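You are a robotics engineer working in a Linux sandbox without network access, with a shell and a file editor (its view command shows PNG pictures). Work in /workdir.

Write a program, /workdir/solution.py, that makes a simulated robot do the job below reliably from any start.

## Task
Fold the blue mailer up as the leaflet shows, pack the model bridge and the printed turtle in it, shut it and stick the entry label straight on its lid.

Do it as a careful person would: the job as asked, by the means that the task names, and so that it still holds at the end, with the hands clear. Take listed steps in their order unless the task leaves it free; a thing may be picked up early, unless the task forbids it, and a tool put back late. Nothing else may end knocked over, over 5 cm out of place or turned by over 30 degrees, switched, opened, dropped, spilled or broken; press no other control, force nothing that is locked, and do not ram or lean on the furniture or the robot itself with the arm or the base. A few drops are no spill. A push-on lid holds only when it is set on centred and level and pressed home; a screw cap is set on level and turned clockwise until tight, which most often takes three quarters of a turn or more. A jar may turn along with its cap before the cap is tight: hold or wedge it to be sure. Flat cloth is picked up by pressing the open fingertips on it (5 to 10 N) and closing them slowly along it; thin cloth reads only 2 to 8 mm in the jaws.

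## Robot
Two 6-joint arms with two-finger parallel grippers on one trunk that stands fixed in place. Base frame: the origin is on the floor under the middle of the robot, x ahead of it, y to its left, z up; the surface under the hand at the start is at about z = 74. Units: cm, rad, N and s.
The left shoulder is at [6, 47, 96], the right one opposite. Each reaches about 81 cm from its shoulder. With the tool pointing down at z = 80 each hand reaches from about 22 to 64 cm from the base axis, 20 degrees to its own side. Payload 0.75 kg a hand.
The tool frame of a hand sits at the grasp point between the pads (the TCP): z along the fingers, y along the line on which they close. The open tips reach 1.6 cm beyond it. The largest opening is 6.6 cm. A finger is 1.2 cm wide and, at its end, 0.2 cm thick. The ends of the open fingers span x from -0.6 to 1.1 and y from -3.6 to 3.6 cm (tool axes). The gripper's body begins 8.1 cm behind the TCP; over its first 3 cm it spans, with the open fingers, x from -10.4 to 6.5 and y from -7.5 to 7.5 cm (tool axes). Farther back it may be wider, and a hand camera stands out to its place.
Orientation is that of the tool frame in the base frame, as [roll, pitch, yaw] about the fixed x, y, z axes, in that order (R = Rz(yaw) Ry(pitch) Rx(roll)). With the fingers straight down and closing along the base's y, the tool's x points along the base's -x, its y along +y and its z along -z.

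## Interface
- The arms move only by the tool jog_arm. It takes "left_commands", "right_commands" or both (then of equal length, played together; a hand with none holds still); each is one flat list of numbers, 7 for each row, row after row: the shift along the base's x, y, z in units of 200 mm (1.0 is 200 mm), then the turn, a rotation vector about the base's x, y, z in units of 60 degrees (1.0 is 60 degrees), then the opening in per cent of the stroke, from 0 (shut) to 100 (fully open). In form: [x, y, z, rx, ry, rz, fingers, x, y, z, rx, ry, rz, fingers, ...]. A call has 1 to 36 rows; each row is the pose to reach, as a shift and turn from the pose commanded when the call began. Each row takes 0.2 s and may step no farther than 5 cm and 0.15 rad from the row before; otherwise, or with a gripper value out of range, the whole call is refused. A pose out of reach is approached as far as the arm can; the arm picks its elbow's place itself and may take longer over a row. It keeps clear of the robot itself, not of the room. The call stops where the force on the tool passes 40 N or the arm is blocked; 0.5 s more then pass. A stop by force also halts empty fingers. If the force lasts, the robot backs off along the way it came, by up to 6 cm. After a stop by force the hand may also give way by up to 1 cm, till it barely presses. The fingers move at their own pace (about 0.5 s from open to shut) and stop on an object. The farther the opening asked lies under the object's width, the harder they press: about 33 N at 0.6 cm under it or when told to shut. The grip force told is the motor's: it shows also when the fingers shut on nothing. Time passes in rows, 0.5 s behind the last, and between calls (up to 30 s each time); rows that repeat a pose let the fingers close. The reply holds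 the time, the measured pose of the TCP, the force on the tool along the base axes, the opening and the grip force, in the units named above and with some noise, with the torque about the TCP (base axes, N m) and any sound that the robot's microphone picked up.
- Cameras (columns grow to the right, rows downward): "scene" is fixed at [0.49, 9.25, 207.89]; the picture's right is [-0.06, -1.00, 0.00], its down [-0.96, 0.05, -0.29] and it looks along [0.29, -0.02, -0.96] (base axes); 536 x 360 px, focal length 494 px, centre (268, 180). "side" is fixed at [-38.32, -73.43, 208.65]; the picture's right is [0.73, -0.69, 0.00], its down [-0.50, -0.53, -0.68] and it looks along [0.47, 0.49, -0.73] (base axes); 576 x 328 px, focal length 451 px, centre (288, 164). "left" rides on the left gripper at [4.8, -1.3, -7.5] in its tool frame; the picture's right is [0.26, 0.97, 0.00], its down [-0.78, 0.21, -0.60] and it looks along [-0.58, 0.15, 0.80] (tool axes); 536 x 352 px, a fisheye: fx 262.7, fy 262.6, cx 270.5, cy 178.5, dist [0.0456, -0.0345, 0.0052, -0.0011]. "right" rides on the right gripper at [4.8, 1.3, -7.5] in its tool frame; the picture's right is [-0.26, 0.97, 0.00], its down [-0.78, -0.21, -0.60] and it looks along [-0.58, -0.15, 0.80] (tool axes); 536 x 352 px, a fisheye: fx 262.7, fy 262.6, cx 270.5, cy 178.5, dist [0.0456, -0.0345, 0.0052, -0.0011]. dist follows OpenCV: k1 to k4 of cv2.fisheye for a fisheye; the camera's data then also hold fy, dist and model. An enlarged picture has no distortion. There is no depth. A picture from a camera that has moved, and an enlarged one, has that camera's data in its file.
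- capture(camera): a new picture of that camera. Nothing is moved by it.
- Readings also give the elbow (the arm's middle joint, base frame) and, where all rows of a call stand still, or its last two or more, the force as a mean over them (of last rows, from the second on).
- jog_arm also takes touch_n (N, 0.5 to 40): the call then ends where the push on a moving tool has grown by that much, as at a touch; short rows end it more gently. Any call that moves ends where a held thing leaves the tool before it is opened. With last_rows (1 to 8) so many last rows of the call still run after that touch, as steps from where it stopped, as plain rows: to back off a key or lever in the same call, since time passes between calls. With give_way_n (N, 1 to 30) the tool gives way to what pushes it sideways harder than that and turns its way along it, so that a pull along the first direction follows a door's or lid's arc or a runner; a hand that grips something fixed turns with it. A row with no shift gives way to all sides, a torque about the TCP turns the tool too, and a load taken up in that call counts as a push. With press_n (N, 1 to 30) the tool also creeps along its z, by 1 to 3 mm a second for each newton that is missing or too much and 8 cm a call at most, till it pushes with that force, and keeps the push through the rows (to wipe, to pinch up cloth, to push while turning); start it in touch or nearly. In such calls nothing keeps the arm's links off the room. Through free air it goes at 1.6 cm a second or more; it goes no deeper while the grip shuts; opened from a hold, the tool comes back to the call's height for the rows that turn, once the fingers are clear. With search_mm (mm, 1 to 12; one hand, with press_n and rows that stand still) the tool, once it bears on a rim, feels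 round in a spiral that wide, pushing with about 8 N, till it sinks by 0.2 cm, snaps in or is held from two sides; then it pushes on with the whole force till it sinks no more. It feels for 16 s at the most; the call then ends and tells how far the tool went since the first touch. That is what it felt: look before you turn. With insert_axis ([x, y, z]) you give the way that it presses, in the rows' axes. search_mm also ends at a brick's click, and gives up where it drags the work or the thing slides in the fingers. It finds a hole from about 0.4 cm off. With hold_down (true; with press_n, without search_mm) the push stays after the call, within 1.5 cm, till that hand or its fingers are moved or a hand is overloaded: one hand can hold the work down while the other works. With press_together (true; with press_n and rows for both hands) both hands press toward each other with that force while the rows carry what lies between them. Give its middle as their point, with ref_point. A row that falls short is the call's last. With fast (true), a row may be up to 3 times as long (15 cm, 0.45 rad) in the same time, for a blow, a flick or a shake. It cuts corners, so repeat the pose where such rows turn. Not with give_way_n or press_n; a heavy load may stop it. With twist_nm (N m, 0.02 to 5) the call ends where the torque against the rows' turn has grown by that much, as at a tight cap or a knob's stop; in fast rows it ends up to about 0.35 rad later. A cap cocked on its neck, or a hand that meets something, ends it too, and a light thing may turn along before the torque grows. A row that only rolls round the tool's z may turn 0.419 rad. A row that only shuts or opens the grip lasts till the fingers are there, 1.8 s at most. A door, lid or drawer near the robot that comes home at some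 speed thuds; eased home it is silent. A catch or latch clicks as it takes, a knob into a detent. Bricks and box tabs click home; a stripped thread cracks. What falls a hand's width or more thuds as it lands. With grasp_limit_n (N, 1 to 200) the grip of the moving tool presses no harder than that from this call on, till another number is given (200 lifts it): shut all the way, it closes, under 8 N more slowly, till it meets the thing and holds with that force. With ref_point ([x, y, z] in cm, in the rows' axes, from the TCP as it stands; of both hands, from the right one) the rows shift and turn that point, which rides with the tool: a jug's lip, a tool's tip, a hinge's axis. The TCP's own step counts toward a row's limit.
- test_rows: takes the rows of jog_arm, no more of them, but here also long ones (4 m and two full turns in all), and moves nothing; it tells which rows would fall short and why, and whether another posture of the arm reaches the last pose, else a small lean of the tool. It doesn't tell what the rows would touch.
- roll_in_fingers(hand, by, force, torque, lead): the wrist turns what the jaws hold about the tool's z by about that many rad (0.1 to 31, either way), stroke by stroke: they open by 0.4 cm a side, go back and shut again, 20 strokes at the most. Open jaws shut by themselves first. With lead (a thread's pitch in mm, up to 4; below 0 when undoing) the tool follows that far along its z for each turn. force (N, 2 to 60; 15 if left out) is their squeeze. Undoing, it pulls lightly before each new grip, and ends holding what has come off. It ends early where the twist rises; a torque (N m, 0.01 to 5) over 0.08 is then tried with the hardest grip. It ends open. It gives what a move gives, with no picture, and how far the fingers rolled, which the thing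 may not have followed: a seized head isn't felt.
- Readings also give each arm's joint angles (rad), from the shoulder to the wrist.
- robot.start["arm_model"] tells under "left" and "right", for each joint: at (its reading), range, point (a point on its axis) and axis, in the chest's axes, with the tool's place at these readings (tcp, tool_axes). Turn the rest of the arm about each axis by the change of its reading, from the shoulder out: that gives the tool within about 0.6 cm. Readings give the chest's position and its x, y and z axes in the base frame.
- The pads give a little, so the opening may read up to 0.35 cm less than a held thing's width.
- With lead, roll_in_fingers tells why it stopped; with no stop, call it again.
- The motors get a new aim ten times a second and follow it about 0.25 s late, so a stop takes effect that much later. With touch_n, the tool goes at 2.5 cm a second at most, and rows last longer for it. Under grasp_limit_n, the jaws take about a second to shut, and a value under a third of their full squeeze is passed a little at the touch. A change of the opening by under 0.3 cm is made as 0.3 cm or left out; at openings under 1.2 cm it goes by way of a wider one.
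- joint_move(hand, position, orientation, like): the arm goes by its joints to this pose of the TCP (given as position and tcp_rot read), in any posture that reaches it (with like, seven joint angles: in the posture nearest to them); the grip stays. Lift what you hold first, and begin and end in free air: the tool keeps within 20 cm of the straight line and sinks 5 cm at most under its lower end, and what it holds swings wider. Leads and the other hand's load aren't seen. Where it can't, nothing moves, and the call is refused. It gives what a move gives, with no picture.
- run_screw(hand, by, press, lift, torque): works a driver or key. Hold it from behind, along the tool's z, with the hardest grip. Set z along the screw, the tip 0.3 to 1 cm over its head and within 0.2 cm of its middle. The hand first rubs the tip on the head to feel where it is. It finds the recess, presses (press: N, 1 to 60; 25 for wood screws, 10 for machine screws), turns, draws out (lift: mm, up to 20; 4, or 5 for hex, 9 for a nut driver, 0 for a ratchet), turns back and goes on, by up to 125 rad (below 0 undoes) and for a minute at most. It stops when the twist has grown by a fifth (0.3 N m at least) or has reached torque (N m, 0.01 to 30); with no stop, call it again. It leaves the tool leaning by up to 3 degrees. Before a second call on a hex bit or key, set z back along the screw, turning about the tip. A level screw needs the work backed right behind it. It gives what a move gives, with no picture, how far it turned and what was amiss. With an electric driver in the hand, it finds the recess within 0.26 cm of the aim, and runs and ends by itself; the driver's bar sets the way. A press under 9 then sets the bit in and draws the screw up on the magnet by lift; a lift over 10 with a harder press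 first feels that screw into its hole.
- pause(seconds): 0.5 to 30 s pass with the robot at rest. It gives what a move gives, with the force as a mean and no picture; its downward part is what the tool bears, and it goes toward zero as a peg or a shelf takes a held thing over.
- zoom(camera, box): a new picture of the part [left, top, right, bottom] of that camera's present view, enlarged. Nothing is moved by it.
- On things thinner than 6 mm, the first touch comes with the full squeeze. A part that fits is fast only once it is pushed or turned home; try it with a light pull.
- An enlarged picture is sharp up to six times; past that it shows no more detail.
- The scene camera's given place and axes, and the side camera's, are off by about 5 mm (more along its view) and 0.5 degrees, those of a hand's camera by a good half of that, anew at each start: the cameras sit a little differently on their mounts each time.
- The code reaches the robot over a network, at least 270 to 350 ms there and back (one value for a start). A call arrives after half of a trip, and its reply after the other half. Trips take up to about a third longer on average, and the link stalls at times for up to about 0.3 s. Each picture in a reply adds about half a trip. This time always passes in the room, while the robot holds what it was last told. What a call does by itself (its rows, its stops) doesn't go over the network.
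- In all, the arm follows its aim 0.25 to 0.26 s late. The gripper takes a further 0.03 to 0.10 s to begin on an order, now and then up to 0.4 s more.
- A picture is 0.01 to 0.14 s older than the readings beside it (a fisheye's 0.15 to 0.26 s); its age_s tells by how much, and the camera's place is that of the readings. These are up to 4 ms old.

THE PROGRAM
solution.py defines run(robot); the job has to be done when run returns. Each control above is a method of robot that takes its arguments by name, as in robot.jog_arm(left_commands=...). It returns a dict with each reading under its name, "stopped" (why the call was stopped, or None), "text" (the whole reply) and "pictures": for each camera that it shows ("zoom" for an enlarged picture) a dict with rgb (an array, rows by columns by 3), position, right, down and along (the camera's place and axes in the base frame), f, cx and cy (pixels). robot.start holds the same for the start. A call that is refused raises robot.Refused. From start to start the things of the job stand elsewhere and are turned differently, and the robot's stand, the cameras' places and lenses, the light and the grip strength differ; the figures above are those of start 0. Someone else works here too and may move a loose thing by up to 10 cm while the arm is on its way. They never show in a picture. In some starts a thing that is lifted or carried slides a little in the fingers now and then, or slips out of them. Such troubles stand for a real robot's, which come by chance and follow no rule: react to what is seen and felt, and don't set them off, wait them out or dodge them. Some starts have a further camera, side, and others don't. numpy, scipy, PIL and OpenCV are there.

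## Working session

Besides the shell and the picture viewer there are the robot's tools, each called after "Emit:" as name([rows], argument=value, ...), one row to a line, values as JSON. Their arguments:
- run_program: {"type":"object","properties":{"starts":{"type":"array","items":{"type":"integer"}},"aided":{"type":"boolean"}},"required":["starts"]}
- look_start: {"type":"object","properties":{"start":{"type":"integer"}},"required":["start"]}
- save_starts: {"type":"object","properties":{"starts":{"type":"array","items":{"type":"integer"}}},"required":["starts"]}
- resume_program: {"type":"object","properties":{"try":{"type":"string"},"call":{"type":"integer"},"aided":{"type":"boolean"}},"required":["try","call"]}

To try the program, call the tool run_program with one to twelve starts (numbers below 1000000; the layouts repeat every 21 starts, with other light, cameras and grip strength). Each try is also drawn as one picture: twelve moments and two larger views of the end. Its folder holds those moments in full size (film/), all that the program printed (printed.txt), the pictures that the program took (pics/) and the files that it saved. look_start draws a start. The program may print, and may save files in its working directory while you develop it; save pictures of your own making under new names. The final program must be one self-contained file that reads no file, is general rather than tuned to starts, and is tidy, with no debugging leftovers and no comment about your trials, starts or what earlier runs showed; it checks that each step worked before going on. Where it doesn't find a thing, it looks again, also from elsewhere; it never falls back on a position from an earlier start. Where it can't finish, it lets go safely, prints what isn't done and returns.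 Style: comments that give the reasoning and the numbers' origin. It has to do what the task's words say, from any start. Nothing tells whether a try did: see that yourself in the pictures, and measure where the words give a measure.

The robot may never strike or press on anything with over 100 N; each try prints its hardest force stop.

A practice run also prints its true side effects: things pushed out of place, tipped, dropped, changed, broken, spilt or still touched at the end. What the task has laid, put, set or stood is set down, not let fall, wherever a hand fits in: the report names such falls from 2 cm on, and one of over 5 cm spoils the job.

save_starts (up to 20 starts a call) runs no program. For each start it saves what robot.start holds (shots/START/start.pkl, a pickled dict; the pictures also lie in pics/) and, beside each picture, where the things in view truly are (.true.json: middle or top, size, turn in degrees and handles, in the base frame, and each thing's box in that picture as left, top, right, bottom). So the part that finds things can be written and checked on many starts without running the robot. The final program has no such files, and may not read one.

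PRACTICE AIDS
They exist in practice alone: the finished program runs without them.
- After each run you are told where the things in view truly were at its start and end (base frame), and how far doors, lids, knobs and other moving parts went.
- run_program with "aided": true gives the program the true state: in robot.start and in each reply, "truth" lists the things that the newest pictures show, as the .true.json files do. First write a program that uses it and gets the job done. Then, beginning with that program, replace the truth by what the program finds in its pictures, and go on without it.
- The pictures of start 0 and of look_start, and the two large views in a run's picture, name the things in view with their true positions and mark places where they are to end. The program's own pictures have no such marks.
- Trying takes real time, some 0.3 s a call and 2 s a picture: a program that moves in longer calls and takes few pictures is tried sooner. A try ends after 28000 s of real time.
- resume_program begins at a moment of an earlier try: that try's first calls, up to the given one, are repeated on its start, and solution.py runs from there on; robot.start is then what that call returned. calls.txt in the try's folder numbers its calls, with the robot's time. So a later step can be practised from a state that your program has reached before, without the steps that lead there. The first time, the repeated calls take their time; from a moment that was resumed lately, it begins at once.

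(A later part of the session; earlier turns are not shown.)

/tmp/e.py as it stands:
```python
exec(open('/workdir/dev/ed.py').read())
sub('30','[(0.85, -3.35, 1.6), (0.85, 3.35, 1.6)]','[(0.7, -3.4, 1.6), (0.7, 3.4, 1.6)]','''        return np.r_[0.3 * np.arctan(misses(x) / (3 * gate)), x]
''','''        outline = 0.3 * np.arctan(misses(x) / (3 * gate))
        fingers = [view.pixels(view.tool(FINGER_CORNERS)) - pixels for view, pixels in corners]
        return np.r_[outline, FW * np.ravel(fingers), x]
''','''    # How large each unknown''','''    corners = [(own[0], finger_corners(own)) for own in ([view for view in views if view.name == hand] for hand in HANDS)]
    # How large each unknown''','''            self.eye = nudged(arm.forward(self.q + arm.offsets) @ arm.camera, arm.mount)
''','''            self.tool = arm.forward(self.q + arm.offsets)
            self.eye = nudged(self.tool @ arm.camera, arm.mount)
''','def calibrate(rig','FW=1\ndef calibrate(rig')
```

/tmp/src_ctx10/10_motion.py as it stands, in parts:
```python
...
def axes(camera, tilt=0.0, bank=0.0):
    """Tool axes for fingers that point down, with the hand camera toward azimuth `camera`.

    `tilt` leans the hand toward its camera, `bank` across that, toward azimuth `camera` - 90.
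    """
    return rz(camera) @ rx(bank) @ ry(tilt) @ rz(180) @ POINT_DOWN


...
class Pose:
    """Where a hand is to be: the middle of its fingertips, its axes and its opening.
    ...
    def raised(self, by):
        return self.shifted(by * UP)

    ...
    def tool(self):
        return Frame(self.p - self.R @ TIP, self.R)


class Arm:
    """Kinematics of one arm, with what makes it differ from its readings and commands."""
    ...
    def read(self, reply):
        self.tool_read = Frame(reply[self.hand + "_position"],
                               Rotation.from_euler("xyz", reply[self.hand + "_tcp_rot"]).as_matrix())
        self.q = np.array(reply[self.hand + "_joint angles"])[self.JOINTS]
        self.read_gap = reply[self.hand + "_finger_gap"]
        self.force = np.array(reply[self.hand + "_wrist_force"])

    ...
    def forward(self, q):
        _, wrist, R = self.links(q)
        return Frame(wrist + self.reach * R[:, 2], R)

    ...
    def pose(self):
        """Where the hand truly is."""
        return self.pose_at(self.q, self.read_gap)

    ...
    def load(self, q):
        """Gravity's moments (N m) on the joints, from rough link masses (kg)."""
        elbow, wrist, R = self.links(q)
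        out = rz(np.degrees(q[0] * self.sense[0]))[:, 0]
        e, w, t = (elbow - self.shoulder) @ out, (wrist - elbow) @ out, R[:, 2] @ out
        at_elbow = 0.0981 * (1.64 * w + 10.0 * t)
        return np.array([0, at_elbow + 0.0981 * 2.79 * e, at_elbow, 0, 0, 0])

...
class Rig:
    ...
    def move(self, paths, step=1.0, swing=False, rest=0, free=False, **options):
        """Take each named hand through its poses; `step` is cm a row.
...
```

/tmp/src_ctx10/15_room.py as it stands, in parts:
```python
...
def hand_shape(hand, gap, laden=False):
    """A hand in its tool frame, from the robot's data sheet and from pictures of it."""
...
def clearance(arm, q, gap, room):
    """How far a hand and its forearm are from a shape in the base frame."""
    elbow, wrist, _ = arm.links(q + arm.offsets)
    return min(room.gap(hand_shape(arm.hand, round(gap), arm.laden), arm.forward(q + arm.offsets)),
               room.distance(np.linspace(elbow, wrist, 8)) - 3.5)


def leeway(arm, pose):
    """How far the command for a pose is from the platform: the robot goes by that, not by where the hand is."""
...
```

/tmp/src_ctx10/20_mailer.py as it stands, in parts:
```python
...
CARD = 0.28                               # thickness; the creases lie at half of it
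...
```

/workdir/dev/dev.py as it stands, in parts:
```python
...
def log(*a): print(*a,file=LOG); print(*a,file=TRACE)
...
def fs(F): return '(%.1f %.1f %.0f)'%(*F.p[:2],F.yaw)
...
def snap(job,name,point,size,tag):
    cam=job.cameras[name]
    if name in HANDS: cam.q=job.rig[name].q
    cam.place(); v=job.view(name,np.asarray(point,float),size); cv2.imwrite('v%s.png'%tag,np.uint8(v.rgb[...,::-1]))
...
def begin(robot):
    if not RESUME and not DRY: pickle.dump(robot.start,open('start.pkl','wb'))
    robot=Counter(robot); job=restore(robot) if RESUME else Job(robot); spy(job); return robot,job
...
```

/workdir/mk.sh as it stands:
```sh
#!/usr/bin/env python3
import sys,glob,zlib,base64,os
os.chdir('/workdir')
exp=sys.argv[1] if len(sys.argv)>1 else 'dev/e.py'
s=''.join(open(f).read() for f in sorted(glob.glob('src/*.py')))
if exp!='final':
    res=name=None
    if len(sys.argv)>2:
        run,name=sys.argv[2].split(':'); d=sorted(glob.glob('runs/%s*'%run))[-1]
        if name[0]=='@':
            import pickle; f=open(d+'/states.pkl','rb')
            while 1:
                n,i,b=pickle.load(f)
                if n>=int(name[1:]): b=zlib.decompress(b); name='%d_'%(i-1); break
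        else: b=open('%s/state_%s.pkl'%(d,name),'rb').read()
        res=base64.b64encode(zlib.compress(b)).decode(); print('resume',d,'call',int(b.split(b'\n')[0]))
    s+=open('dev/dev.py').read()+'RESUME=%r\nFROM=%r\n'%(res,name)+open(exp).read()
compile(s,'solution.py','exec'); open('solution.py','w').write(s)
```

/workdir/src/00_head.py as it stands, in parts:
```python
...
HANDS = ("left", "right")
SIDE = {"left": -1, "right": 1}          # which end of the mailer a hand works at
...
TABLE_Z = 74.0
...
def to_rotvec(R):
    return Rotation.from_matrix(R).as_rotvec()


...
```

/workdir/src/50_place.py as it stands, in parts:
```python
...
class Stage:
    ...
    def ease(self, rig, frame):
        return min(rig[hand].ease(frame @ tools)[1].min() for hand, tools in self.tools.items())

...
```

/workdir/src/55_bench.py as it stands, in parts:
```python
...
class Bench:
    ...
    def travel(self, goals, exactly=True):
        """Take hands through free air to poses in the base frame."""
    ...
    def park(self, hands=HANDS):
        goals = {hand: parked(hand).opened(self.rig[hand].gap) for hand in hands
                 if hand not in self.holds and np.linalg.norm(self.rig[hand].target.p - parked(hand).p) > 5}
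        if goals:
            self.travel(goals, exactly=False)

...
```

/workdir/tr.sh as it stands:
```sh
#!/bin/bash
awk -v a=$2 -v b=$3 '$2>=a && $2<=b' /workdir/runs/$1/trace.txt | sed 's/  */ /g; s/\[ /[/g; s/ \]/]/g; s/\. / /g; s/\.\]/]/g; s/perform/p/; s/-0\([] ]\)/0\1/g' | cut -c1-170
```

```bash
cd /workdir; cat src/60_job.py; cat dev/dev.py dev/e.py
```

```text
# ---------------------------------------------------------------- the job

class Job(Bench):
    """The leaflet's steps. Each is looked at afterwards, and made again if it has not worked."""

    def angle(self, *creases):
        return sum(self.mailer.folds[name] for name in creases)

    def stage(self, worker, moves, folds=None):
        return Stage(worker, moves, {**self.mailer.folds, **(folds or {})})

    def until(self, done, step, failure, tries=3):
        for _ in range(tries):
            if done():
                return
            try:
                step()
            except Trouble as trouble:
                print(f"Once more: {trouble}.")
                self.stand_back()
                self.look()
        if not done():
            raise Trouble(failure)

    def stand_back(self):
        self.let_go()
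        self.park()

    def fold(self, worker, skill, expected, later=(), held=False):
        """Make room for a fold, make it, and see what came of it."""
        for _ in range(3):
            self.bring(self.stage(worker, skill()), later, OTHER[worker] if held else None)
            if self.approach(worker, skill()[0]):
                self.perform(worker, skill()[1:])
                self.look(expected)
                return
        raise Trouble("the mailer does not lie still")

    def better_hand(self, *skills):
        """The hand that has more room to work with."""
        def room(hand):
            stages = [self.stage(hand, skill()) for skill in skills]
            return min(1.5, *(margin(self, [stage], best_place(self, [stage])) for stage in stages))

        return max(HANDS, key=room)

    def back_wall(self):
        def swing():
            self.until(lambda: self.angle(wing) > 13,
                       lambda: self.fold(hand, lift_wing, {wing: 24}, [self.stage(hand, raise_back_wall())]),
                       "the lid's wing does not come off the table", 4)
            self.fold(hand, lambda: raise_back_wall(self.angle(wing)),
                      {"back wall": 88, "lid": -52, "front wall": 15, wing: 20, "left back ear": -45, "right back ear": -45})

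        hand = self.better_hand(lift_wing, raise_back_wall)
        wing = hand + " lid wing"
        self.until(lambda: self.angle("back wall") > 70, swing, "the back wall does not stay up")

    def front_wall(self):
        hand = self.better_hand(raise_front_wall)
        self.until(lambda: self.angle("front wall") > 60,
                   lambda: self.fold(hand, raise_front_wall, {"front wall": 85, "left front ear": -12, "right front ear": -12}),
                   "the front wall does not stay up")

    def ears(self, hand):
        later = [self.stage(hand, skill()) for skill in (fold_front_ear, lift_side, raise_side, roll_side, lock_side)]
        for skill, ear in ((fold_back_ear, hand + " back ear"), (fold_front_ear, hand + " front ear")):
            self.until(lambda: self.angle(ear) > 72, lambda: self.fold(hand, skill, {ear: 88}, later, True),
                       f"the {ear} does not stay in")

    def side_wall(self, hand):
        def roll():
            self.until(lambda: self.angle(outer, top, inner) > 13,
                       lambda: self.fold(hand, lift_side, {inner: 20}, [raising, rolling], True),
                       f"the {hand} side flap does not come off the table", 4)
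            self.until(lambda: self.angle(outer) > 30, lambda: self.fold(hand, raise_side, {outer: 45}, [rolling], True),
                       f"the {hand} side wall does not stay up")
            self.bring(rolling, holder=OTHER[hand])
            first, *rest = roll_side(self.angle(outer), self.angle(top, inner))
            if self.approach(hand, first):
                self.perform(hand, rest)
                self.let_go()
                self.perform(hand, lock_side())
                self.look({**home, "back wall": 89})
                for _ in range(2):
                    if self.rig.clicks == clicks and self.angle(outer) > 75:
                        self.fold(hand, press_ridge, {}, held=True)

        outer, top, inner = home = {f"{hand} {part}": 90 for part in ("outer wall", "wall top", "inner wall")}
        raising, rolling = self.stage(hand, raise_side()), self.stage(hand, roll_side() + lock_side(), {outer: 45})
        clicks = self.rig.clicks
        self.until(lambda: self.rig.clicks > clicks, roll, f"the {hand} side wall does not lock")
        self.lock(home)

    def lock(self, folds):
        """From now on these creases cannot move."""
        self.mailer = self.mailer.folded(folds)
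        self.locked |= set(folds)

    def pack(self, toy):
        def places():
            self.look()
            return [self.mailer.frame @ toy.place @ Frame(R=rz(turn)) for turn in (0, 180)]

        def packed():
            self.park()
            middle, area = toy_patch(self.view("scene", self.mailer.frame.p, 25), toy)
            return area > 4 and self.in_box(middle)

        def put_in():
            self.toys[toy.name] = self.search(toy.name, lambda view: find_toy(view, toy))
            if not self.grip_for(toy, places()):
                self.set_aside(toy, self.mailer.shape.points)
                self.park()
            self.carry(toy, places)

        self.let_go()
        self.until(packed, put_in, f"the {toy.name} is not in the box")

    def wing(self, hand):
        name = hand + " lid wing"
        self.until(lambda: self.angle(name) > 82,
                   lambda: self.fold(hand, lambda: fold_wing(self.angle("lid")), {name: 91, "lid": self.angle("lid") - 5}, held=True),
                   f"the {name} does not stay in")

    def tuck(self):
        self.until(lambda: self.angle("tuck flap") > 42,
                   lambda: self.fold("right", lambda: crease_tuck(self.angle("lid")), {"tuck flap": 56, "lid": -45}, held=True),
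                   "the tuck flap does not take a crease")

    def label_way(self):
        """From which side and how steeply the hand best takes the label."""
        def worth(way):
            stage = Stage("right", take_label(*way))
            points = self.label(stage.points)
            spare = min(1.2, stage.ease(self.rig, self.label), room.distance(points) - 0.4, points[:, 2].min() - TABLE_Z,
                        leeway(self.rig["right"], stage.nearest["right"].placed(self.label)))
            return spare - 0.02 * way[1] - 0.005 * abs(way[0] - 45)

        room = Shape([PLATFORM, self.leaflet])
        return max(itertools.product((-45, -20, 0, 20, 45, 60), range(17, 66, 8)), key=worth)

    def lid(self):
        def shut():
            moves = hold_rim() + shut_lid(self.angle("lid"))
            laying = [move.within(LABEL_ON_LID) for move in lay_label(self.label_way()[0])]
            self.bring(self.stage("right", moves + laying), holder="left")
            self.let_go()
            self.look()
            if self.approach("right", Move(shut_lid(self.angle("lid"))[0].work, hold_rim()[0].hold)):
                self.perform("right", hold_rim() + shut_lid(self.angle("lid"))[1:])
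                self.park()
                self.look({"lid": 91, "tuck flap": 88})

        self.until(lambda: self.angle("lid") > 84, shut, "the lid does not stay shut")
        self.lock({"lid": 91})

    def label_on_lid(self):
        self.park()
        self.look()
        place = self.mailer.frame @ LABEL_ON_LID
        return label_in(self.view("scene", place.p, 18), place)

    def stick_label(self):
        def lay():
            self.look_at_label(self.view("scene", self.label.p, 30))
            side, pitch = self.label_way()
            first, *rest = take_label(side, pitch)
            self.travel({"right": first.work[0].placed(self.label)})
            self.perform("right", rest, self.label)
            if not any(self.approach("right", lay_label(side)[0].within(LABEL_ON_LID)) for _ in range(3)):
                raise Trouble("the mailer does not lie still")
            held = self.rig["right"].pose.tool @ label_grip(side, 0).tool.inv()
            slip = label_in(self.view("scene", held.p, 18), held)
            if not slip:
                raise Trouble("the label is not in the fingers")
            slip = slip if apart(slip, Frame()) > 1.3 else Frame()        # less is within the picture's error
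            self.perform("right", lay_label(side, slip)[1:], self.mailer.frame @ LABEL_ON_LID)

        self.until(self.label_on_lid, lay, "the label is not on the lid")
        first, *rest = (move.within(LABEL_ON_LID @ self.label_on_lid()) for move in rub_label())
        self.approach("right", first)
        self.perform("right", rest)
        stuck = self.label_on_lid()
        if not stuck or abs(stuck.yaw) > 6:
            raise Trouble("the label does not lie straight on the lid")

    def make_room_to_pack(self):
        self.lock({"front wall": 90, "back wall": 90})
        down = [Pose(toy.place.p + z * UP, axes(turn), toy.width) for toy, turn in zip(TOYS, (-90, 180)) for z in (0.5, 8)]
        self.bring(self.stage("left", [Move([pose.mirrored() for pose in down])]), holder="right")

    def steps(self):
        return [("find everything", self.survey),
                ("fold the back wall up", self.back_wall),
                ("fold the front wall up", self.front_wall),
                *((f"fold the {hand} ears in", functools.partial(self.ears, hand)) for hand in HANDS),
                *((f"fold and lock the {hand} side wall", functools.partial(self.side_wall, hand)) for hand in HANDS[::-1]),
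                ("bring the box within reach", self.make_room_to_pack),
                *((f"pack the {toy.name}", functools.partial(self.pack, toy)) for toy in TOYS),
                ("fold the lid's left wing", functools.partial(self.wing, "left")),
                ("crease the tuck flap", self.tuck),
                ("fold the lid's right wing", functools.partial(self.wing, "right")),
                ("shut the lid", self.lid),
                ("stick the label on", self.stick_label)]


def run(robot):
    job = Job(robot)
    steps = job.steps()
    try:
        while steps:
            steps[0][1]()
            del steps[0]
    except (Trouble, robot.Refused) as trouble:
        print(f"Stopped, because {trouble}. Not done: {'; '.join(name for name, _ in steps)}.")
        with contextlib.suppress(Trouble, robot.Refused):
            job.stand_back()
    else:
        print("The mailer is folded, packed, shut and labelled.")

import pickle, base64, zlib, time, traceback, sys
np.set_printoptions(suppress=True,precision=1,linewidth=200)
DRY=globals().get('DRY',False)
LOG=sys.stdout if DRY else open('log.txt','w',buffering=1)
TRACE=open('trace.txt','w',buffering=1)
def log(*a): print(*a,file=LOG); print(*a,file=TRACE)
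def ab(n): return 'lid' if n=='lid' else ''.join(w[0] for w in n.split())
class Counter:
    def __init__(s,robot,n=0): s._r=robot; s.n=n; s.T={}; s.fresh={}; s.clock=0; s.pics=[]
    def __getattr__(s,k):
        f=getattr(s._r,k)
        if k in('start','Refused') or not callable(f): return f
        def g(**kw):
            s.n+=1; r=f(**kw); s.clock=r.get('clock',s.clock)
            if k=='jog_arm':
                s.fresh={}; t=' '.join(l for l in r['text'].split('\n') if not l.startswith(("left_", "right_", "chest", "clock", "left joints", "right joints", "stops so"))).strip()
                if t and not DRY: log('  !!',s.n,t[:130].replace('the force on the tool passed its limit','FORCE').split('(the readings')[0])
            else:
                for t in r.get('truth',[]): s.T[t['name']]=s.fresh[t['name']]=t
            return r
        return g
class _P(pickle.Pickler):
    def persistent_id(s,o):
        if isinstance(o,Counter): return 'robot'
        if isinstance(o,type) and globals().get(o.__name__) is o and o.__module__==Counter.__module__: return o.__name__
def mark(name,robot,obj):
    with open('state_%s.pkl'%name,'wb') as f: f.write(b'%d\n'%robot.n); _P(f).dump(obj)
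def restore(robot):
    import io
    f=io.BytesIO(zlib.decompress(base64.b64decode(RESUME))); robot.n=int(f.readline())
    u=pickle.Unpickler(f); u.persistent_load=lambda k: robot if k=='robot' else globals()[k]
    return u.load()
def fs(F): return '(%.1f %.1f %.0f)'%(*F.p[:2],F.yaw)
def wrapm(cls,name,after):
    old=getattr(cls,name)
    def f(s,*a,**k):
        r=old(s,*a,**k); after(s,r,*a,**k); return r
    setattr(cls,name,f)
LOOKLOG=[]
def spy(job):
    R=job.robot; G=globals(); fit=G['fit_mailer']; last={}
    def on_view(s,v,*a): v.call=R.n; v.arms={h:(s.rig[h].q.copy(),s.rig[h].read_gap) for h in HANDS}
    wrapm(Bench,'view',on_view)
    def fit2(views,m,loose,doubts):
        t=time.process_time(); r=m if DRY else fit(views,m,loose,doubts); last.update(t=time.process_time()-t,loose=loose,doubts=doubts,ag=agreement(views[0],r))
        fr=lambda m:((*m.frame.p[:2],m.frame.yaw),m.folds)
        if not DRY:
            with open('looks.pkl','ab') as f: pickle.dump(dict(views=[(v.name,v.call,v.arms) for v in views],guess=fr(m),fit=fr(r),loose=loose,doubts=doubts,truth=dict(R.fresh),K=getattr(job,'K',None) and (job.K.p,job.K.R),cal=({h:(job.rig[h].offsets,job.rig[h].mount) for h in HANDS},job.rig.scene_mount)),f)
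        return r
    G['fit_mailer']=fit2
    def on_look(s,r,expected=None,*a,**k):
        m=R.fresh.get('blue mailer'); M=s.mailer; txt=''; bad=last['ag']<.8
        if m:
            T=on_table(*m['centre'][:2],m['yaw'])
            if not hasattr(s,'K'): s.K=M.frame@T.inv()
            e=(s.K@T).inv()@M.frame; txt='e(%.1f %.1f %.0f)'%(*e.p[:2],e.yaw)+(' TILT %d'%m['tilt'] if m['tilt']>1 else ''); bad|=np.abs(e.p).max()>.35 or abs(e.yaw)>2 or m['tilt']>1
        for n in PANELS:
            t=R.fresh.get('blue mailer '+n,{}).get('now'); a=M.folds[n]; off=t is not None and abs(t-a)>(25 if 'wing' in n and a<50 else 14); bad|=off
            if n in (expected or()) or off: txt+=' %s=%.0f'%(ab(n),a)+('' if t is None else '/%.0f'%t)+'*'*int(off)
        line='  %s %d %s a%.2f %s'%('L' if expected else 'l',R.n,fs(M.frame),last['ag'],txt)
        log(line) if expected or bad else print(line,file=TRACE)
    wrapm(Bench,'look',on_look)
    wrapm(Bench,'drag',lambda s,r,g: log('  drag',R.n,fs(g),'got',fs(s.mailer.frame)))
    wrapm(Bench,'slide',lambda s,r,h,g: log('  slide',R.n,fs(g),'got',fs(s.mailer.frame)))
    wrapm(Bench,'carry',lambda s,r,t,p,**k: log('  carried',R.n,t.name,fs(s.toys[t.name]) if t.name in s.toys else 'box'))
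    li=G['label_in']
    def li2(v,f): r=li(v,f); log('  label_in',R.n,r and fs(r)); return r
    G['label_in']=li2
    def on_move(s,ok,paths,**k):
        F=job.mailer.frame if job.mailer else Frame()
        print('    m',R.n,sys._getframe(2).f_code.co_name,' | '.join('%s %s e%s F%s g%.1f'%(h[0],F.inv()(s[h].target.p),F.R.T@(s[h].pose.p-s[h].target.p),np.round(F.R.T@s[h].force).astype(int),s[h].read_gap) for h in HANDS if h in paths or s[h].push.any()),file=TRACE)
    wrapm(Rig,'move',on_move)
    def keep(*a,**k):
        if DRY: return
        import io
        j=copy.copy(job); j.mailer=job.mailer and Mailer(job.mailer.frame,job.mailer.folds); f=io.BytesIO(); f.write(b'%d\n'%R.n); _P(f).dump(j)
        with open('states.pkl','ab') as g: pickle.dump((R.n,getattr(job,'step',0),zlib.compress(f.getvalue())),g)
    wrapm(Rig,'move',keep); wrapm(Bench,'look',keep)
    G['print']=lambda *a,file=None,**k: __import__('builtins').print(*a,file=file,**k) if file else log('  P',R.n,*a)

def snap(job,name,point,size,tag):
    cam=job.cameras[name]
    if name in HANDS: cam.q=job.rig[name].q
    cam.place(); v=job.view(name,np.asarray(point,float),size); cv2.imwrite('v%s.png'%tag,np.uint8(v.rgb[...,::-1]))
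def steps(robot,job,stop=99):
    t0=time.time()
    for i,(name,step) in enumerate(job.steps()):
        if RESUME and i<=int(FROM.split('_')[0]) or i>stop: continue
        job.step=i
        try: step()
        except Exception as e:
            log('FAIL',i,name,robot.n,repr(e),' < '.join('%s:%d'%(f.name,f.lineno) for f in traceback.extract_tb(e.__traceback__)[:0:-1] if f.name not in('f','until','<lambda>'))); return False
        mark(i,robot,job); log('== %d: call %d, %.0f s sim, %.0f real'%(i,robot.n,robot.clock,time.time()-t0))
    return True
def begin(robot):
    if not RESUME and not DRY: pickle.dump(robot.start,open('start.pkl','wb'))
    robot=Counter(robot); job=restore(robot) if RESUME else Job(robot); spy(job); return robot,job
def truth(job,tag,side='left',pic=True):
    R=job.robot; R.fresh.clear(); p=job.mailer.frame((SIDE[side]*8,0,3))
    snap(job,'scene',p,14,tag)
    log('  T',R.n,tag,' '.join('%s=%.0f'%(ab(n[12:]),t['now']) for n,t in R.fresh.items() if 'now' in t and OTHER[side] not in n and ab(n[12:]) not in('llw','rlw','lid','tf')),'tilt',R.fresh.get('blue mailer',{}).get('tilt'))
def where(job,tag,size=24,names=('lid','tuck flap','front wall')):
    R=job.robot; R.fresh.clear(); snap(job,'scene',job.mailer.frame((0,0,5)),size,tag); m=R.fresh['blue mailer']; T=job.mailer.frame.inv()@job.K@on_table(*m['centre'][:2],m['yaw'])
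    log('  W',R.n,tag,fs(T),'tilt',m['tilt'],' '.join('%s=%.0f'%(ab(n),R.fresh.get('blue mailer '+n,{}).get('now',-99)) for n in names))
@functools.lru_cache(None)
def _sdf():
    chart, flat = Chart((-30, -20), (30, 35), 40), Mailer(Frame()); mask = chart.drawn(flat.slabs.values())
    return chart,(cv2.distanceTransform(1 - mask, cv2.DIST_L2, 0) - cv2.distanceTransform(mask, cv2.DIST_L2, 0)) / chart.scale
def tiperr(v,F):
    chart,beyond=_sdf(); px,out=v.card_edges(); eye=v.eye; d=lambda px: sample(beyond, chart.cells(F.inv()(v.points(px, TABLE_Z + CARD))))
    g=np.linalg.norm(v.points(px + out, TABLE_Z) - v.points(px, TABLE_Z), axis=1); k=(np.abs(d(px))<1.5)&(g<.5)&(d(px+out)-d(px)>.6*g); px,g=px[k],g[k]
    def f(x): v.eye=nudged(eye,x*[1,1,1,.05,.05,.05]); return np.r_[np.arctan((d(px)/g+.45)/2)*2,x]
    x=least_squares(f,np.zeros(6),lambda x:approx_fprime(x,f,.01)).x; m1=np.median(np.abs(f(x))); tip=v.tool(TIP)
    return 'n%d m%.2f true-believed %s rot %s'%(len(px),m1,np.round(F.R.T@(v.eye(eye.inv()(tip))-tip),2).tolist(),np.degrees(F.R.T@to_rotvec(v.eye.R@eye.R.T)))
def run(robot):
    steps(*begin(robot))
```

```bash
cd /workdir; cp -r src /tmp/src_ctx11; cat dev/x.py; cat dev/ed.py; cat dev/cal.py; tail -30 runs/085*/log.txt; ls runs | tail -12
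```

```text
def run(robot):
    robot,job=begin(robot); rig=job.rig; F=job.mailer.frame
    def see(h,t): log('  S',t,tiperr(job.view(h),F))
    M=lift_wing()
    see('left','air'); see('right','air')
    job.perform('left',M[1:2]); see('right','press')
    job.perform('left',M[2:3]); see('left','touch'); snap(job,'left',F((-12.5,15.7,0)),6,'a')
    p=M[2].work[0]
    for f in (8,15):
        job.perform('left',[Move([p.raised(.5),p,p.pushing(-f*UP)],step=.5)]); see('left','down%d'%f)
    job.perform('left',[Move([p.raised(.5),p,p.pushing(-6*UP),M[2].work[1].pushing((-5,0,-6))],step=.5)]); see('left','push5'); snap(job,'left',F((-12.5,15.7,0)),6,'b')
    job.perform('left',[Move([M[2].work[1].pushing((-12,0,-5))],step=.5)]); see('left','push12'); snap(job,'left',F((-12.5,15.7,0)),6,'c')
    p=Pose((17,-1,.5),axes(20,20),1)
    job.perform('left',[Move([M[2].work[0].raised(3),p.raised(2)],swing=True)]); see('left','air')
    for f in (0,8,19,30):
        job.perform('left',[Move([p.pushing(-f*UP)],step=.5)]); see('left','down%d'%f)
def sub(p,*pairs):
    p=p if p.startswith('/') else __import__('glob').glob('/workdir/src/%s*.py'%p)[0]
    s=open(p).read()
    for a,b in zip(pairs[::2],pairs[1::2]):
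        assert a in s,(p,a); s=s.replace(a,b,1)
    open(p,'w').write(s)
def cut(p,a,b,new):
    p=p if p.startswith('/') else __import__('glob').glob('/workdir/src/%s*.py'%p)[0]
    s=open(p).read(); i=s.index(a); j=s.index(b,i) if b else len(s); open(p,'w').write(s[:i]+new+s[j:])
exec(open('/workdir/dev/rep.py').read().replace("__name__=='__main__'","0"))
def islft(p):
    g=p['rgb'].astype(float); s=lambda x,y: np.ptp(g[y-2:y+3,x-2:x+3].mean((0,1)))+max(0,g[y-2:y+3,x-2:x+3].mean()-80)
    return sum(s(x,y)-s(536-x,y) for x,y in((190,236),(160,240),(130,245)))<0
def cal_views(name):
    r=Run(name); l=r.looks[0]; end=l['views'][0][1]; vs=[]
    for c in sorted(r.files):
        if c>=end: break
        p=r.pic(c); nm='scene' if p['position'][2]>150 else None
        if nm: vs=[]
        else:
            # which hand: by the camera's given mount
            nm=min(HANDS,key=lambda h:0) if 0 else ('left' if sum(v.name=='left' for v in vs)==len(vs)-1 and islft(p) else 'right')
            if len(vs)==1: r.fl=p['f']
            a=r.rig[nm]; a.q=a.inverse(camera_frame(p)@a.camera.inv())[0]; a.read_gap=6.6
        for h in HANDS:
            if h!=nm: r.rig[h].q=r.rig[h].angles_for(parked(h))
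        vs.append(View(r.rig,nm,p))
    return r,l,vs
RUNS=[os.path.basename(d) for d in sorted(glob.glob('/workdir/runs/077_*')+glob.glob('/workdir/runs/083_*'))]
if __name__=='__main__':
  ims=[]
  for name in RUNS:
    r,l,vs=cal_views(name); o=[]
    for h in HANDS:
        own=[v for v in vs if v.name==h]; px=finger_corners(own); c=copy.copy(own[0]); c.eye=r.rig[h].camera
        rays=np.c_[(px-c.lens[:2,2])/c.lens[0,0],[1,1]]@c.eye.R.T; P=c.eye.p+rays*(1.6-c.eye.p[2])/rays[:,2:]
        o+=[len(own),P[:,:2].ravel()]
        for p in px:
            im=cv2.getRectSubPix(np.max([v.rgb for v in own],0),(21,21),tuple(map(float,p))); im=cv2.resize(np.uint8(im),(84,84),interpolation=cv2.INTER_CUBIC); im[41:43,41:43]=(255,0,0); ims.append(im)
    print(name,*o)
  show(ims,12,84)
  S air n450 m0.32 true-believed [0.06, -0.03, -0.01] rot [-0.4  0.  -0.1]
  S air n569 m0.63 true-believed [-0.03, 0.07, -0.01] rot [ 0.  -0.3 -0.6]
  S press n584 m0.72 true-believed [-0.01, 0.0, -0.04] rot [ 0.3 -0.3 -0.6]
  S touch n450 m0.33 true-believed [0.04, -0.11, 0.0] rot [-0.7 -0.3  0.2]
  S down8 n462 m0.31 true-believed [0.03, -0.09, -0.0] rot [-0.8 -0.3  0.3]
  S down15 n464 m0.34 true-believed [0.02, -0.09, -0.0] rot [-1.1 -0.4  0.3]
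  S push5 n461 m0.29 true-believed [0.02, -0.1, -0.0] rot [-0.9 -0.4  0.4]
  S push12 n462 m0.28 true-believed [0.01, -0.09, -0.04] rot [-0.8 -0.4  0.3]
  S air n510 m0.20 true-believed [-0.17, -0.01, -0.08] rot [-0.2 -0.2 -0.1]
  S down0 n491 m0.18 true-believed [-0.2, -0.02, -0.02] rot [-0.7 -0.5 -0.4]
  S down8 n486 m0.17 true-believed [-0.18, -0.01, -0.02] rot [-0.7 -0.7 -0.5]
  S down19 n472 m0.17 true-believed [-0.17, 0.03, 0.02] rot [-0.5 -0.5 -0.4]
  S down30 n464 m0.17 true-believed [-0.18, -0.01, -0.0] rot [-0.8 -0.7 -0.6]
079_start13
080_start13
081_start13
082_start13
083_start0
083_start11
083_start3
083_start4
083_start5
083_start6
084_start0
085_start5
```

```bash
cd /workdir; cat > dev/x.py <<'E'
def run(robot):
    robot,job=begin(robot); rig=job.rig; F=job.mailer.frame
    log('blank',fs(F),[np.round(rig[h].mount[:3],2).tolist() for h in HANDS])
    for hand in HANDS:
        arm=rig[hand]
        for spot in ((0,0),(0,15)):
            out=[]
            for tilt,gap in ((-15,1),(0,1),(0,5),(20,1),(40,1),(55,1)):
                p=Pose(F((*spot,CARD)),axes(-90*SIDE[hand],tilt),gap)
                if arm.ease(p.tool)[1]<.3 or leeway(arm,p.raised(-2))<.5 or clearance(arm,arm.ease(p.tool)[0],gap,job.room)<1: continue
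                try: job.travel({hand:p.raised(1.5)})
                except Trouble: continue
                zs=[]
                for i in range(5):
                    z=arm.pose.p[2]; rig.move({hand:p.raised(z-p.p[2]-.8)},step=.3,rest=1)
                    if z-arm.pose.p[2]<.15: break
                low=arm.pose.tool(hand_shape(hand,gap).points)[:,2].min()-TABLE_Z-CARD
                out.append('t%d g%d: %.2f F%.0f'%(tilt,gap,low,arm.force[2]))
                if (tilt,gap)==(0,1) and spot==(0,15): snap(job,hand,arm.pose.p,5,hand)
                rig.move({hand:p.raised(2)})
            log(hand,np.round(p.p[:2]),' | '.join(out))
        job.park()
E
./mk.sh dev/x.py 083_start5:0
```

```text
resume runs/083_start5 call 42
```

Emit:
resume_program(try="083_start5", call=42, aided=true)

```text
start 5: the program ran to its end; ended at 165 s after 50 calls; force stops 0; side effects: none; picture: runs/086_start5/film.png
truly, at the start (base frame, cm): blue mailer middle [38.4, 15.2, 74.1], turned 102.0 degrees; model bridge middle [47.6, 39.3, 74.9], turned 4.0 degrees; blue mailer inside top [38.0, 15.1, 74.3], turned 102.0 degrees; printed turtle middle [21.9, 32.7, 74.8], turned -99.0 degrees; entry label middle [43.3, -12.6, 81.5], turned -79.0 degrees; blue mailer left lid wing middle [25.8, 2.6, 74.1], turned to 0.0 degrees (shut 90.0, open 0.0); blue mailer left back ear middle [33.3, 3.4, 74.1], turned to 0.0 degrees (shut 90.0, open 0.0); blue mailer right inner wall middle [34.7, 32.8, 74.1], turned to -0.0 degrees (shut 90.0, open 0.0); blue mailer right wall top middle [35.3, 29.7, 74.1], turned to -0.0 degrees (shut 90.0, open 0.0); blue mailer left wall top middle [41.4, 0.6, 74.1], turned to -0.0 degrees (shut 90.0, open 0.0); blue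 mailer left outer wall middle [40.7, 3.7, 74.1], turned to -0.0 degrees (shut 90.0, open 0.0); blue mailer left inner wall middle [42.0, -2.4, 74.1], turned to -0.0 degrees (shut 90.0, open 0.0); blue mailer lid middle [23.8, 12.1, 74.1], turned to -0.0 degrees (shut 90.0, open 0.0); blue mailer right outer wall middle [36.0, 26.6, 74.1], turned to -0.0 degrees (shut 90.0, open 0.0); blue mailer back wall middle [31.0, 13.6, 74.1], turned to -0.0 degrees (shut 90.0, open 0.0); blue mailer tuck flap middle [17.0, 10.7, 74.1], turned to -0.0 degrees (shut 90.0, open 0.0)
truly, at the end (base frame, cm): blue mailer middle [39.4, 14.2, 74.1], turned 102.0 degrees; model bridge middle [47.6, 39.3, 74.9], turned 4.0 degrees; blue mailer inside top [39.0, 14.1, 74.3], turned 102.0 degrees; printed turtle middle [21.9, 32.7, 74.8], turned -99.0 degrees; entry label middle [43.3, -12.6, 81.5], turned -79.0 degrees; blue mailer right inner wall middle [35.7, 31.8, 74.2], turned to -0.0 degrees (shut 90.0, open 0.0); blue mailer right wall top middle [36.3, 28.8, 74.2], turned to -0.0 degrees (shut 90.0, open 0.0); blue mailer right outer wall middle [37.0, 25.7, 74.2], turned to 0.0 degrees (shut 90.0, open 0.0); blue mailer right back ear middle [30.0, 23.0, 74.2], turned to 0.0 degrees (shut 90.0, open 0.0); blue mailer right front ear middle [44.4, 26.0, 74.2], turned to 0.0 degrees (shut 90.0, open 0.0); blue mailer right lid wing middle [22.9, 20.7, 74.2], turned to 0.0 degrees (shut 90.0, open 0.0); blue mailer back wall middle [32.0, 12.7, 74.1], turned to -0.0 degrees (shut 90.0, open 0.0)
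truly, parts that move: blue mailer left lid wing turns from 90 (shut) to 0 (open) degrees: 0 at the start, 0 to 0 on the way, 0 at the end; blue mailer left back ear turns from 90 (shut) to 0 (open) degrees: 0 at the start, 0 to 0 on the way, 0 at the end; blue mailer right inner wall turns from 90 (shut) to 0 (open) degrees: -0 at the start, -0 to -0 on the way, -0 at the end; blue mailer right wall top turns from 90 (shut) to 0 (open) degrees: -0 at the start, -0 to -0 on the way, -0 at the end; blue mailer left wall top turns from 90 (shut) to 0 (open) degrees: -0 at the start, -0 to -0 on the way, -0 at the end; blue mailer left outer wall turns from 90 (shut) to 0 (open) degrees: -0 at the start, -0 to -0 on the way, 0 at the end; blue mailer left inner wall turns from 90 (shut) to 0 (open) degrees: -0 at the start, -0 to -0 on the way, -0 at the end; blue mailer lid turns from 90 (shut) to 0 (open) degrees: -0 at the start, -0 to -0 on the way, 0 at the end
```

```bash
cd /workdir; cat runs/086_start5/log.txt; grep -n "" runs/083_start5/log.txt | sed -n 1,14p | cut -c1-150; ./tr.sh 083_start5 43 75; cat runs/085*/trace.txt | grep -v '^  S' | sed 's/  */ /g'
```

```text
blank (38.1 15.5 102) [[-0.02, -0.07, -0.11], [0.06, -0.1, 0.06]]
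left [38. 15.] t-15 g1: 0.82 F1 | t0 g1: -0.64 F28 | t0 g5: -0.62 F16 | t20 g1: -0.67 F26 | t40 g1: -0.60 F14 | t55 g1: -0.64 F11
left [23. 12.] 
right [38. 15.] 
right [23. 12.] 
1:== 0: call 42, 81 s sim, 66 real
2:  carried 57 turtle (46.0 50.0 0)
3:  drag 107 (28.0 15.0 -110) got (34.2 18.5 -136)
4:  carried 119 bridge (54.0 46.0 0)
5:  drag 133 (28.0 15.0 -110) got (33.2 17.2 -129)
6:  drag 144 (28.0 15.0 -110) got (30.8 16.6 -120)
7:  drag 155 (28.0 15.0 -110) got (29.5 16.7 -119)
8:  L 168 (29.7 16.9 -119) a0.98 e(-0.2 0.0 -0) llw=-5/0
9:  drag 180 (28.0 15.0 -110) got (29.5 14.9 -113)
10:  L 195 (29.5 15.0 -113) a0.97 e(-0.1 0.0 -0) llw=-5/0
11:  drag 208 (28.0 15.0 -110) got (28.2 14.9 -110)
12:  L 224 (28.3 15.2 -110) a0.97 e(-0.1 -0.0 0) llw=-5/0
13:  L 238 (28.3 15.2 -110) a0.97 e(-0.1 0.1 0) llw=-2/0
14:  P 238 Once more: the lid's wing does not come off the table.
 m 45 f l [21 12.2 3.5] e[0.1 -0.1 -0.4] F[2 3 4] g6.6
 m 47 f l [21.1 12.3 0.5] e[0 -0.1 -0.3] F[1 3 3] g6.6
 m 48 f l [21.1 12.3 0.5] e[0 0 -0.3] F[2 4 3] g4.4
 m 49 f l [21.1 12.3 2.4] e[0 -0.2 -0.1] F[-2 -4 -6] g4.4
 m 50 f l [32.1 -14.9 3] e[0.3 0 -0.3] F[0 5 2] g4.4
 m 51 f l [32.1 -14.9 3] e[0.3 0 -0.3] F[0 2 0] g4.4
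 m 52 f l [32.1 -14.9 3] e[0.2 0.1 -0.4] F[1 2 -1] g4.4
 m 53 f l [32.1 -14.9 3] e[0.1 0.2 -0.4] F[0 0 -4] g4.4
 m 54 f l [32.1 -14.9 3] e[0.1 0.1 -0.4] F[2 -1 -4] g4.4
 m 55 f l [32.1 -14.9 0.4] e[0 -0.1 0.5] F[0 4 3] g4.4
 m 56 f l [32.1 -14.9 0.4] e[0.1 -0.2 0.5] F[0 5 2] g5.2
 m 57 f l [32.1 -14.9 3.4] e[0 -0.3 0.6] F[0 -5 -5] g5.2
 carried 57 turtle (46.0 50.0 0)
 m 58 f l [10.5 -7.7 2.5] e[-0.5 0.1 0.4] F[2 4 1] g1.0 | r [-10.1 13.7 2.5] e[0.1 -0.1 0] F[-5 5 2] g1.0
 m 59 f l [10.5 -7.7 2.5] e[-0.5 -0.1 0.4] F[1 2 4] g1.0 | r [-10.1 13.7 2.5] e[0.1 -0.1 0] F[-2 3 2] g1.0
 m 60 f l [10.5 -7.7 2.5] e[-0.4 -0.2 0.3] F[0 -1 3] g1.0 | r [-10.1 13.7 2.5] e[0.2 -0.2 0] F[-2 0 2] g1.0
 m 61 f l [10.5 -7.7 2.5] e[-0.2 -0.2 0.1] F[-2 -2 2] g1.0 | r [-10.1 13.7 2.5] e[0.2 -0.2 0.1] F[2 -2 1] g1.0
 l 64 (38.1 15.5 102) a0.98 e(-0.0 -0.0 -0)
 m 65 f l [10.6 -7.7 0.5] e[0.3 0.3 -0.7] F[-1 -2 10] g1.0 | r [-10.1 13.7 0.5] e[-0.1 -0.1 0.1] F[0 -1 21] g1.0
 m 67 f l [17.1 6.2 0.5] e[0.4 1.3 -0.4] F[0 -5 -1] g1.0 | r [-12.7 5.5 0.5] e[-0.1 0.2 0] F[1 8 18] g1.1
 m 68 f l [17.5 7.5 3.1] e[0 0.1 0.2] F[-1 -2 -4] g1.0 | r [-12.7 5.7 3.5] e[-0.3 0.3 -0.2] F[4 -6 -4] g1.0
 l 71 (35.7 18.9 138) a0.98 e(0.1 -0.1 1)
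 m 72 f l [-10.5 -7.7 2.5] e[0.3 0.1 -0.2] F[7 2 2] g1.0 | r [-5 17.3 2.5] e[0 0.4 -0.1] F[2 -9 -4] g1.0
 m 73 f l [-10.5 -7.7 2.5] e[0.2 0 -0.1] F[7 2 1] g1.0 | r [-5 17.3 2.5] e[0 0.4 -0.1] F[1 0 -4] g1.0
 m 74 f l [-10.5 -7.7 2.5] e[0.1 0 -0.1] F[7 2 1] g1.0 | r [-5 17.3 2.5] e[0.1 0.2 0.2] F[0 2 -2] g1.0
 m 232 f r [ 4. 15.7 0.6] e[-0.3 0.1 0. ] F[ 3 0 27] g2.0
 m 234 f l [-10.8 15.7 0.4] e[ 0.4 -0.4 -0.3] F[-2 -6 2] g3.4 | r [ 4. 15.7 0.6] e[-0.2 0.1 0. ] F[ 7 -1 27] g2.0
 m 237 f l [-11.7 15.7 0.4] e[-0.2 -0.5 -0.8] F[ 0 -2 2] g3.4 | r [ 4. 15.7 0.6] e[-0.2 0.1 0. ] F[ 5 -1 25] g2.0
 m 239 f l [-11.7 15.7 0.4] e[-0.2 -0.6 -0.8] F[-1 2 11] g3.4 | r [ 4. 15.7 0.6] e[-0.2 0.1 0. ] F[ 2 0 23] g2.0
 m 241 f l [-10.8 15.7 0.4] e[ 0.1 -0.5 -0.6] F[-4 -7 1] g3.4 | r [ 4. 15.7 0.6] e[-0.2 0.2 0. ] F[ 6 -1 27] g2.0
 m 244 f l [-10.8 15.7 0.4] e[ 0.3 -0.4 -0.6] F[-12 -7 2] g3.5 | r [ 4. 15.7 0.6] e[-0.2 0.2 0. ] F[ 7 -2 28] g2.0
 m 247 f l [-17. -1. 2.5] e[-0.3 0.3 0.1] F[ 0 5 -5] g0.9 | r [ 4. 15.7 0.6] e[-0.2 0.2 0. ] F[ 3 0 23] g2.0
 m 249 f l [-17. -1. 0.5] e[-0.4 0.3 0.1] F[0 0 2] g0.9 | r [ 4. 15.7 0.6] e[-0.2 0.2 0. ] F[ 4 -1 23] g2.0
 m 251 f l [-17. -1. 0.5] e[-0.4 0.2 -0.1] F[0 2 2] g0.9 | r [ 4. 15.7 0.6] e[-0.2 0.2 0. ] F[ 4 -1 24] g2.0
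 m 253 f l [-17. -1. 0.5] e[-0.4 -0.2 -0.4] F[0 1 3] g0.9 | r [ 4. 15.7 0.6] e[-0.2 0.2 0. ] F[ 4 -1 24] g2.0
 m 255 f l [-17. -1. 0.5] e[-0.5 -0.4 -0.6] F[0 5 8] g1.0 | r [ 4. 15.7 0.6] e[-0.2 0.2 0. ] F[ 2 0 22] g2.0
```

```bash
cd /workdir; cat > /tmp/k.py <<'E'
import glob,pickle
exec(''.join(open(f).read() for f in sorted(glob.glob('/workdir/src/*.py'))))
np.set_printoptions(suppress=True,precision=2,linewidth=200)
for i in list(range(21))+[26]:
    s=pickle.load(open(f'/workdir/shots/{i}/start.pkl','rb')); o=[]
    for h in HANDS:
        a=Arm(h,s); F=a.forward(a.q); o+=[F.p-a.tool_read.p,np.round(np.degrees(np.linalg.norm(to_rotvec(F.R@a.tool_read.R.T))),2),np.array([a.upper,a.fore,a.reach,a.crook]),a.camera.p]
    print(i,*o)
E
OMP_NUM_THREADS=1 python3 /tmp/k.py
```

```text
0 [-0.02  0.01 -0.04] 0.11 [30.58 30.   19.97  0.2 ] [ 4.85 -1.33 -7.53] [ 0.01  0.01 -0.06] 0.13 [30.58 30.   19.97  0.2 ] [ 4.81  1.26 -7.55]
1 [0.02 0.04 0.02] 0.03 [30.58 30.   19.98  0.2 ] [ 4.84 -1.36 -7.54] [-0.05  0.04 -0.08] 0.26 [30.59 29.99 19.97  0.2 ] [ 4.81  1.25 -7.53]
2 [ 0.02 -0.03  0.03] 0.09 [30.59 30.   19.97  0.2 ] [ 4.82 -1.36 -7.56] [-0.02  0.   -0.02] 0.16 [30.59 30.   19.97  0.2 ] [ 4.8   1.25 -7.56]
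3 [0.01 0.02 0.01] 0.03 [30.58 30.   19.97  0.2 ] [ 4.84 -1.36 -7.53] [0.   0.04 0.04] 0.08 [30.59 30.   19.97  0.2 ] [ 4.8   1.26 -7.53]
4 [ 0.06  0.06 -0.01] 0.06 [30.58 30.   19.97  0.2 ] [ 4.79 -1.37 -7.52] [-0.03  0.04  0.  ] 0.14 [30.58 29.99 19.97  0.2 ] [ 4.79  1.27 -7.54]
5 [ 0.87 -0.31  0.  ] 0.11 [30.58 30.   19.97  0.23] [ 4.83 -1.37 -7.55] [-0.   -0.03  0.02] 0.09 [30.58 30.   19.97  0.2 ] [ 4.76  1.23 -7.54]
6 [-0.    0.05  0.01] 0.09 [30.58 30.   19.97  0.2 ] [ 4.8  -1.36 -7.57] [-0.03  0.03  0.  ] 0.06 [30.58 30.   19.97  0.2 ] [ 4.8   1.24 -7.51]
7 [-0.03 -0.01  0.03] 0.14 [30.59 30.01 19.98  0.2 ] [ 4.84 -1.34 -7.54] [-0.02 -0.02 -0.07] 0.14 [30.58 29.99 19.97  0.2 ] [ 4.82  1.24 -7.53]
8 [-0.03 -0.05  0.02] 0.12 [30.59 30.   19.97  0.2 ] [ 4.85 -1.34 -7.56] [-0.02 -0.02 -0.01] 0.07 [30.59 30.   19.97  0.2 ] [ 4.82  1.25 -7.53]
9 [-0. -0.  0.] 0.15 [30.59 30.   19.97  0.2 ] [ 4.85 -1.32 -7.55] [0.02 0.01 0.04] 0.05 [30.58 30.   19.97  0.2 ] [ 4.79  1.27 -7.54]
10 [-0.03 -0.04 -0.01] 0.09 [30.59 30.   19.98  0.2 ] [ 4.85 -1.35 -7.54] [ 0.05 -0.03 -0.02] 0.04 [30.59 30.   19.97  0.2 ] [ 4.79  1.25 -7.51]
11 [0.   0.06 0.05] 0.03 [30.59 29.99 19.97  0.2 ] [ 4.82 -1.34 -7.52] [ 0.03 -0.01  0.03] 0.08 [30.59 30.   19.97  0.2 ] [ 4.8   1.23 -7.53]
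12 [ 0.02 -0.03  0.04] 0.08 [30.59 29.99 19.97  0.2 ] [ 4.83 -1.36 -7.55] [-0.04  0.02  0.03] 0.14 [30.59 30.   19.97  0.2 ] [ 4.82  1.26 -7.52]
13 [-0.01 -0.01  0.08] 0.11 [30.59 30.   19.97  0.2 ] [ 4.83 -1.36 -7.52] [-0.02 -0.01  0.02] 0.04 [30.58 30.   19.97  0.2 ] [ 4.83  1.24 -7.51]
14 [-0.04  0.01 -0.05] 0.14 [30.58 30.01 19.97  0.2 ] [ 4.81 -1.35 -7.51] [ 0.   -0.03 -0.01] 0.06 [30.58 30.   19.97  0.2 ] [ 4.78  1.24 -7.52]
15 [-0.03  0.05 -0.01] 0.06 [30.59 30.   19.98  0.2 ] [ 4.84 -1.35 -7.52] [-0.02 -0.02 -0.01] 0.11 [30.58 30.   19.97  0.2 ] [ 4.77  1.2  -7.56]
16 [-0.03  0.01  0.03] 0.06 [30.59 30.   19.97  0.2 ] [ 4.85 -1.35 -7.55] [-0.03 -0.01 -0.07] 0.15 [30.59 30.   19.98  0.2 ] [ 4.81  1.24 -7.53]
17 [0.   0.03 0.06] 0.07 [30.59 29.99 19.98  0.2 ] [ 4.83 -1.38 -7.55] [0.01 0.04 0.07] 0.15 [30.58 30.   19.98  0.2 ] [ 4.82  1.25 -7.53]
18 [ 0.01 -0.04 -0.05] 0.06 [30.59 30.   19.98  0.2 ] [ 4.82 -1.36 -7.54] [-0.01  0.02  0.  ] 0.15 [30.59 30.   19.97  0.2 ] [ 4.78  1.23 -7.54]
19 [0.01 0.03 0.03] 0.05 [30.59 30.01 19.97  0.2 ] [ 4.85 -1.37 -7.54] [ 0.   -0.03 -0.05] 0.1 [30.58 30.   19.97  0.2 ] [ 4.81  1.27 -7.54]
20 [-0.01 -0.03  0.03] 0.15 [30.58 30.   19.97  0.2 ] [ 4.84 -1.37 -7.53] [-0.01  0.    0.01] 0.11 [30.59 30.   19.97  0.2 ] [ 4.78  1.23 -7.51]
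26 [ 0.42 -0.02 -0.  ] 0.1 [30.58 30.   19.97  0.21] [ 4.82 -1.37 -7.54] [ 0.03 -0.01 -0.03] 0.11 [30.59 30.   19.97  0.2 ] [ 4.78  1.24 -7.52]
```

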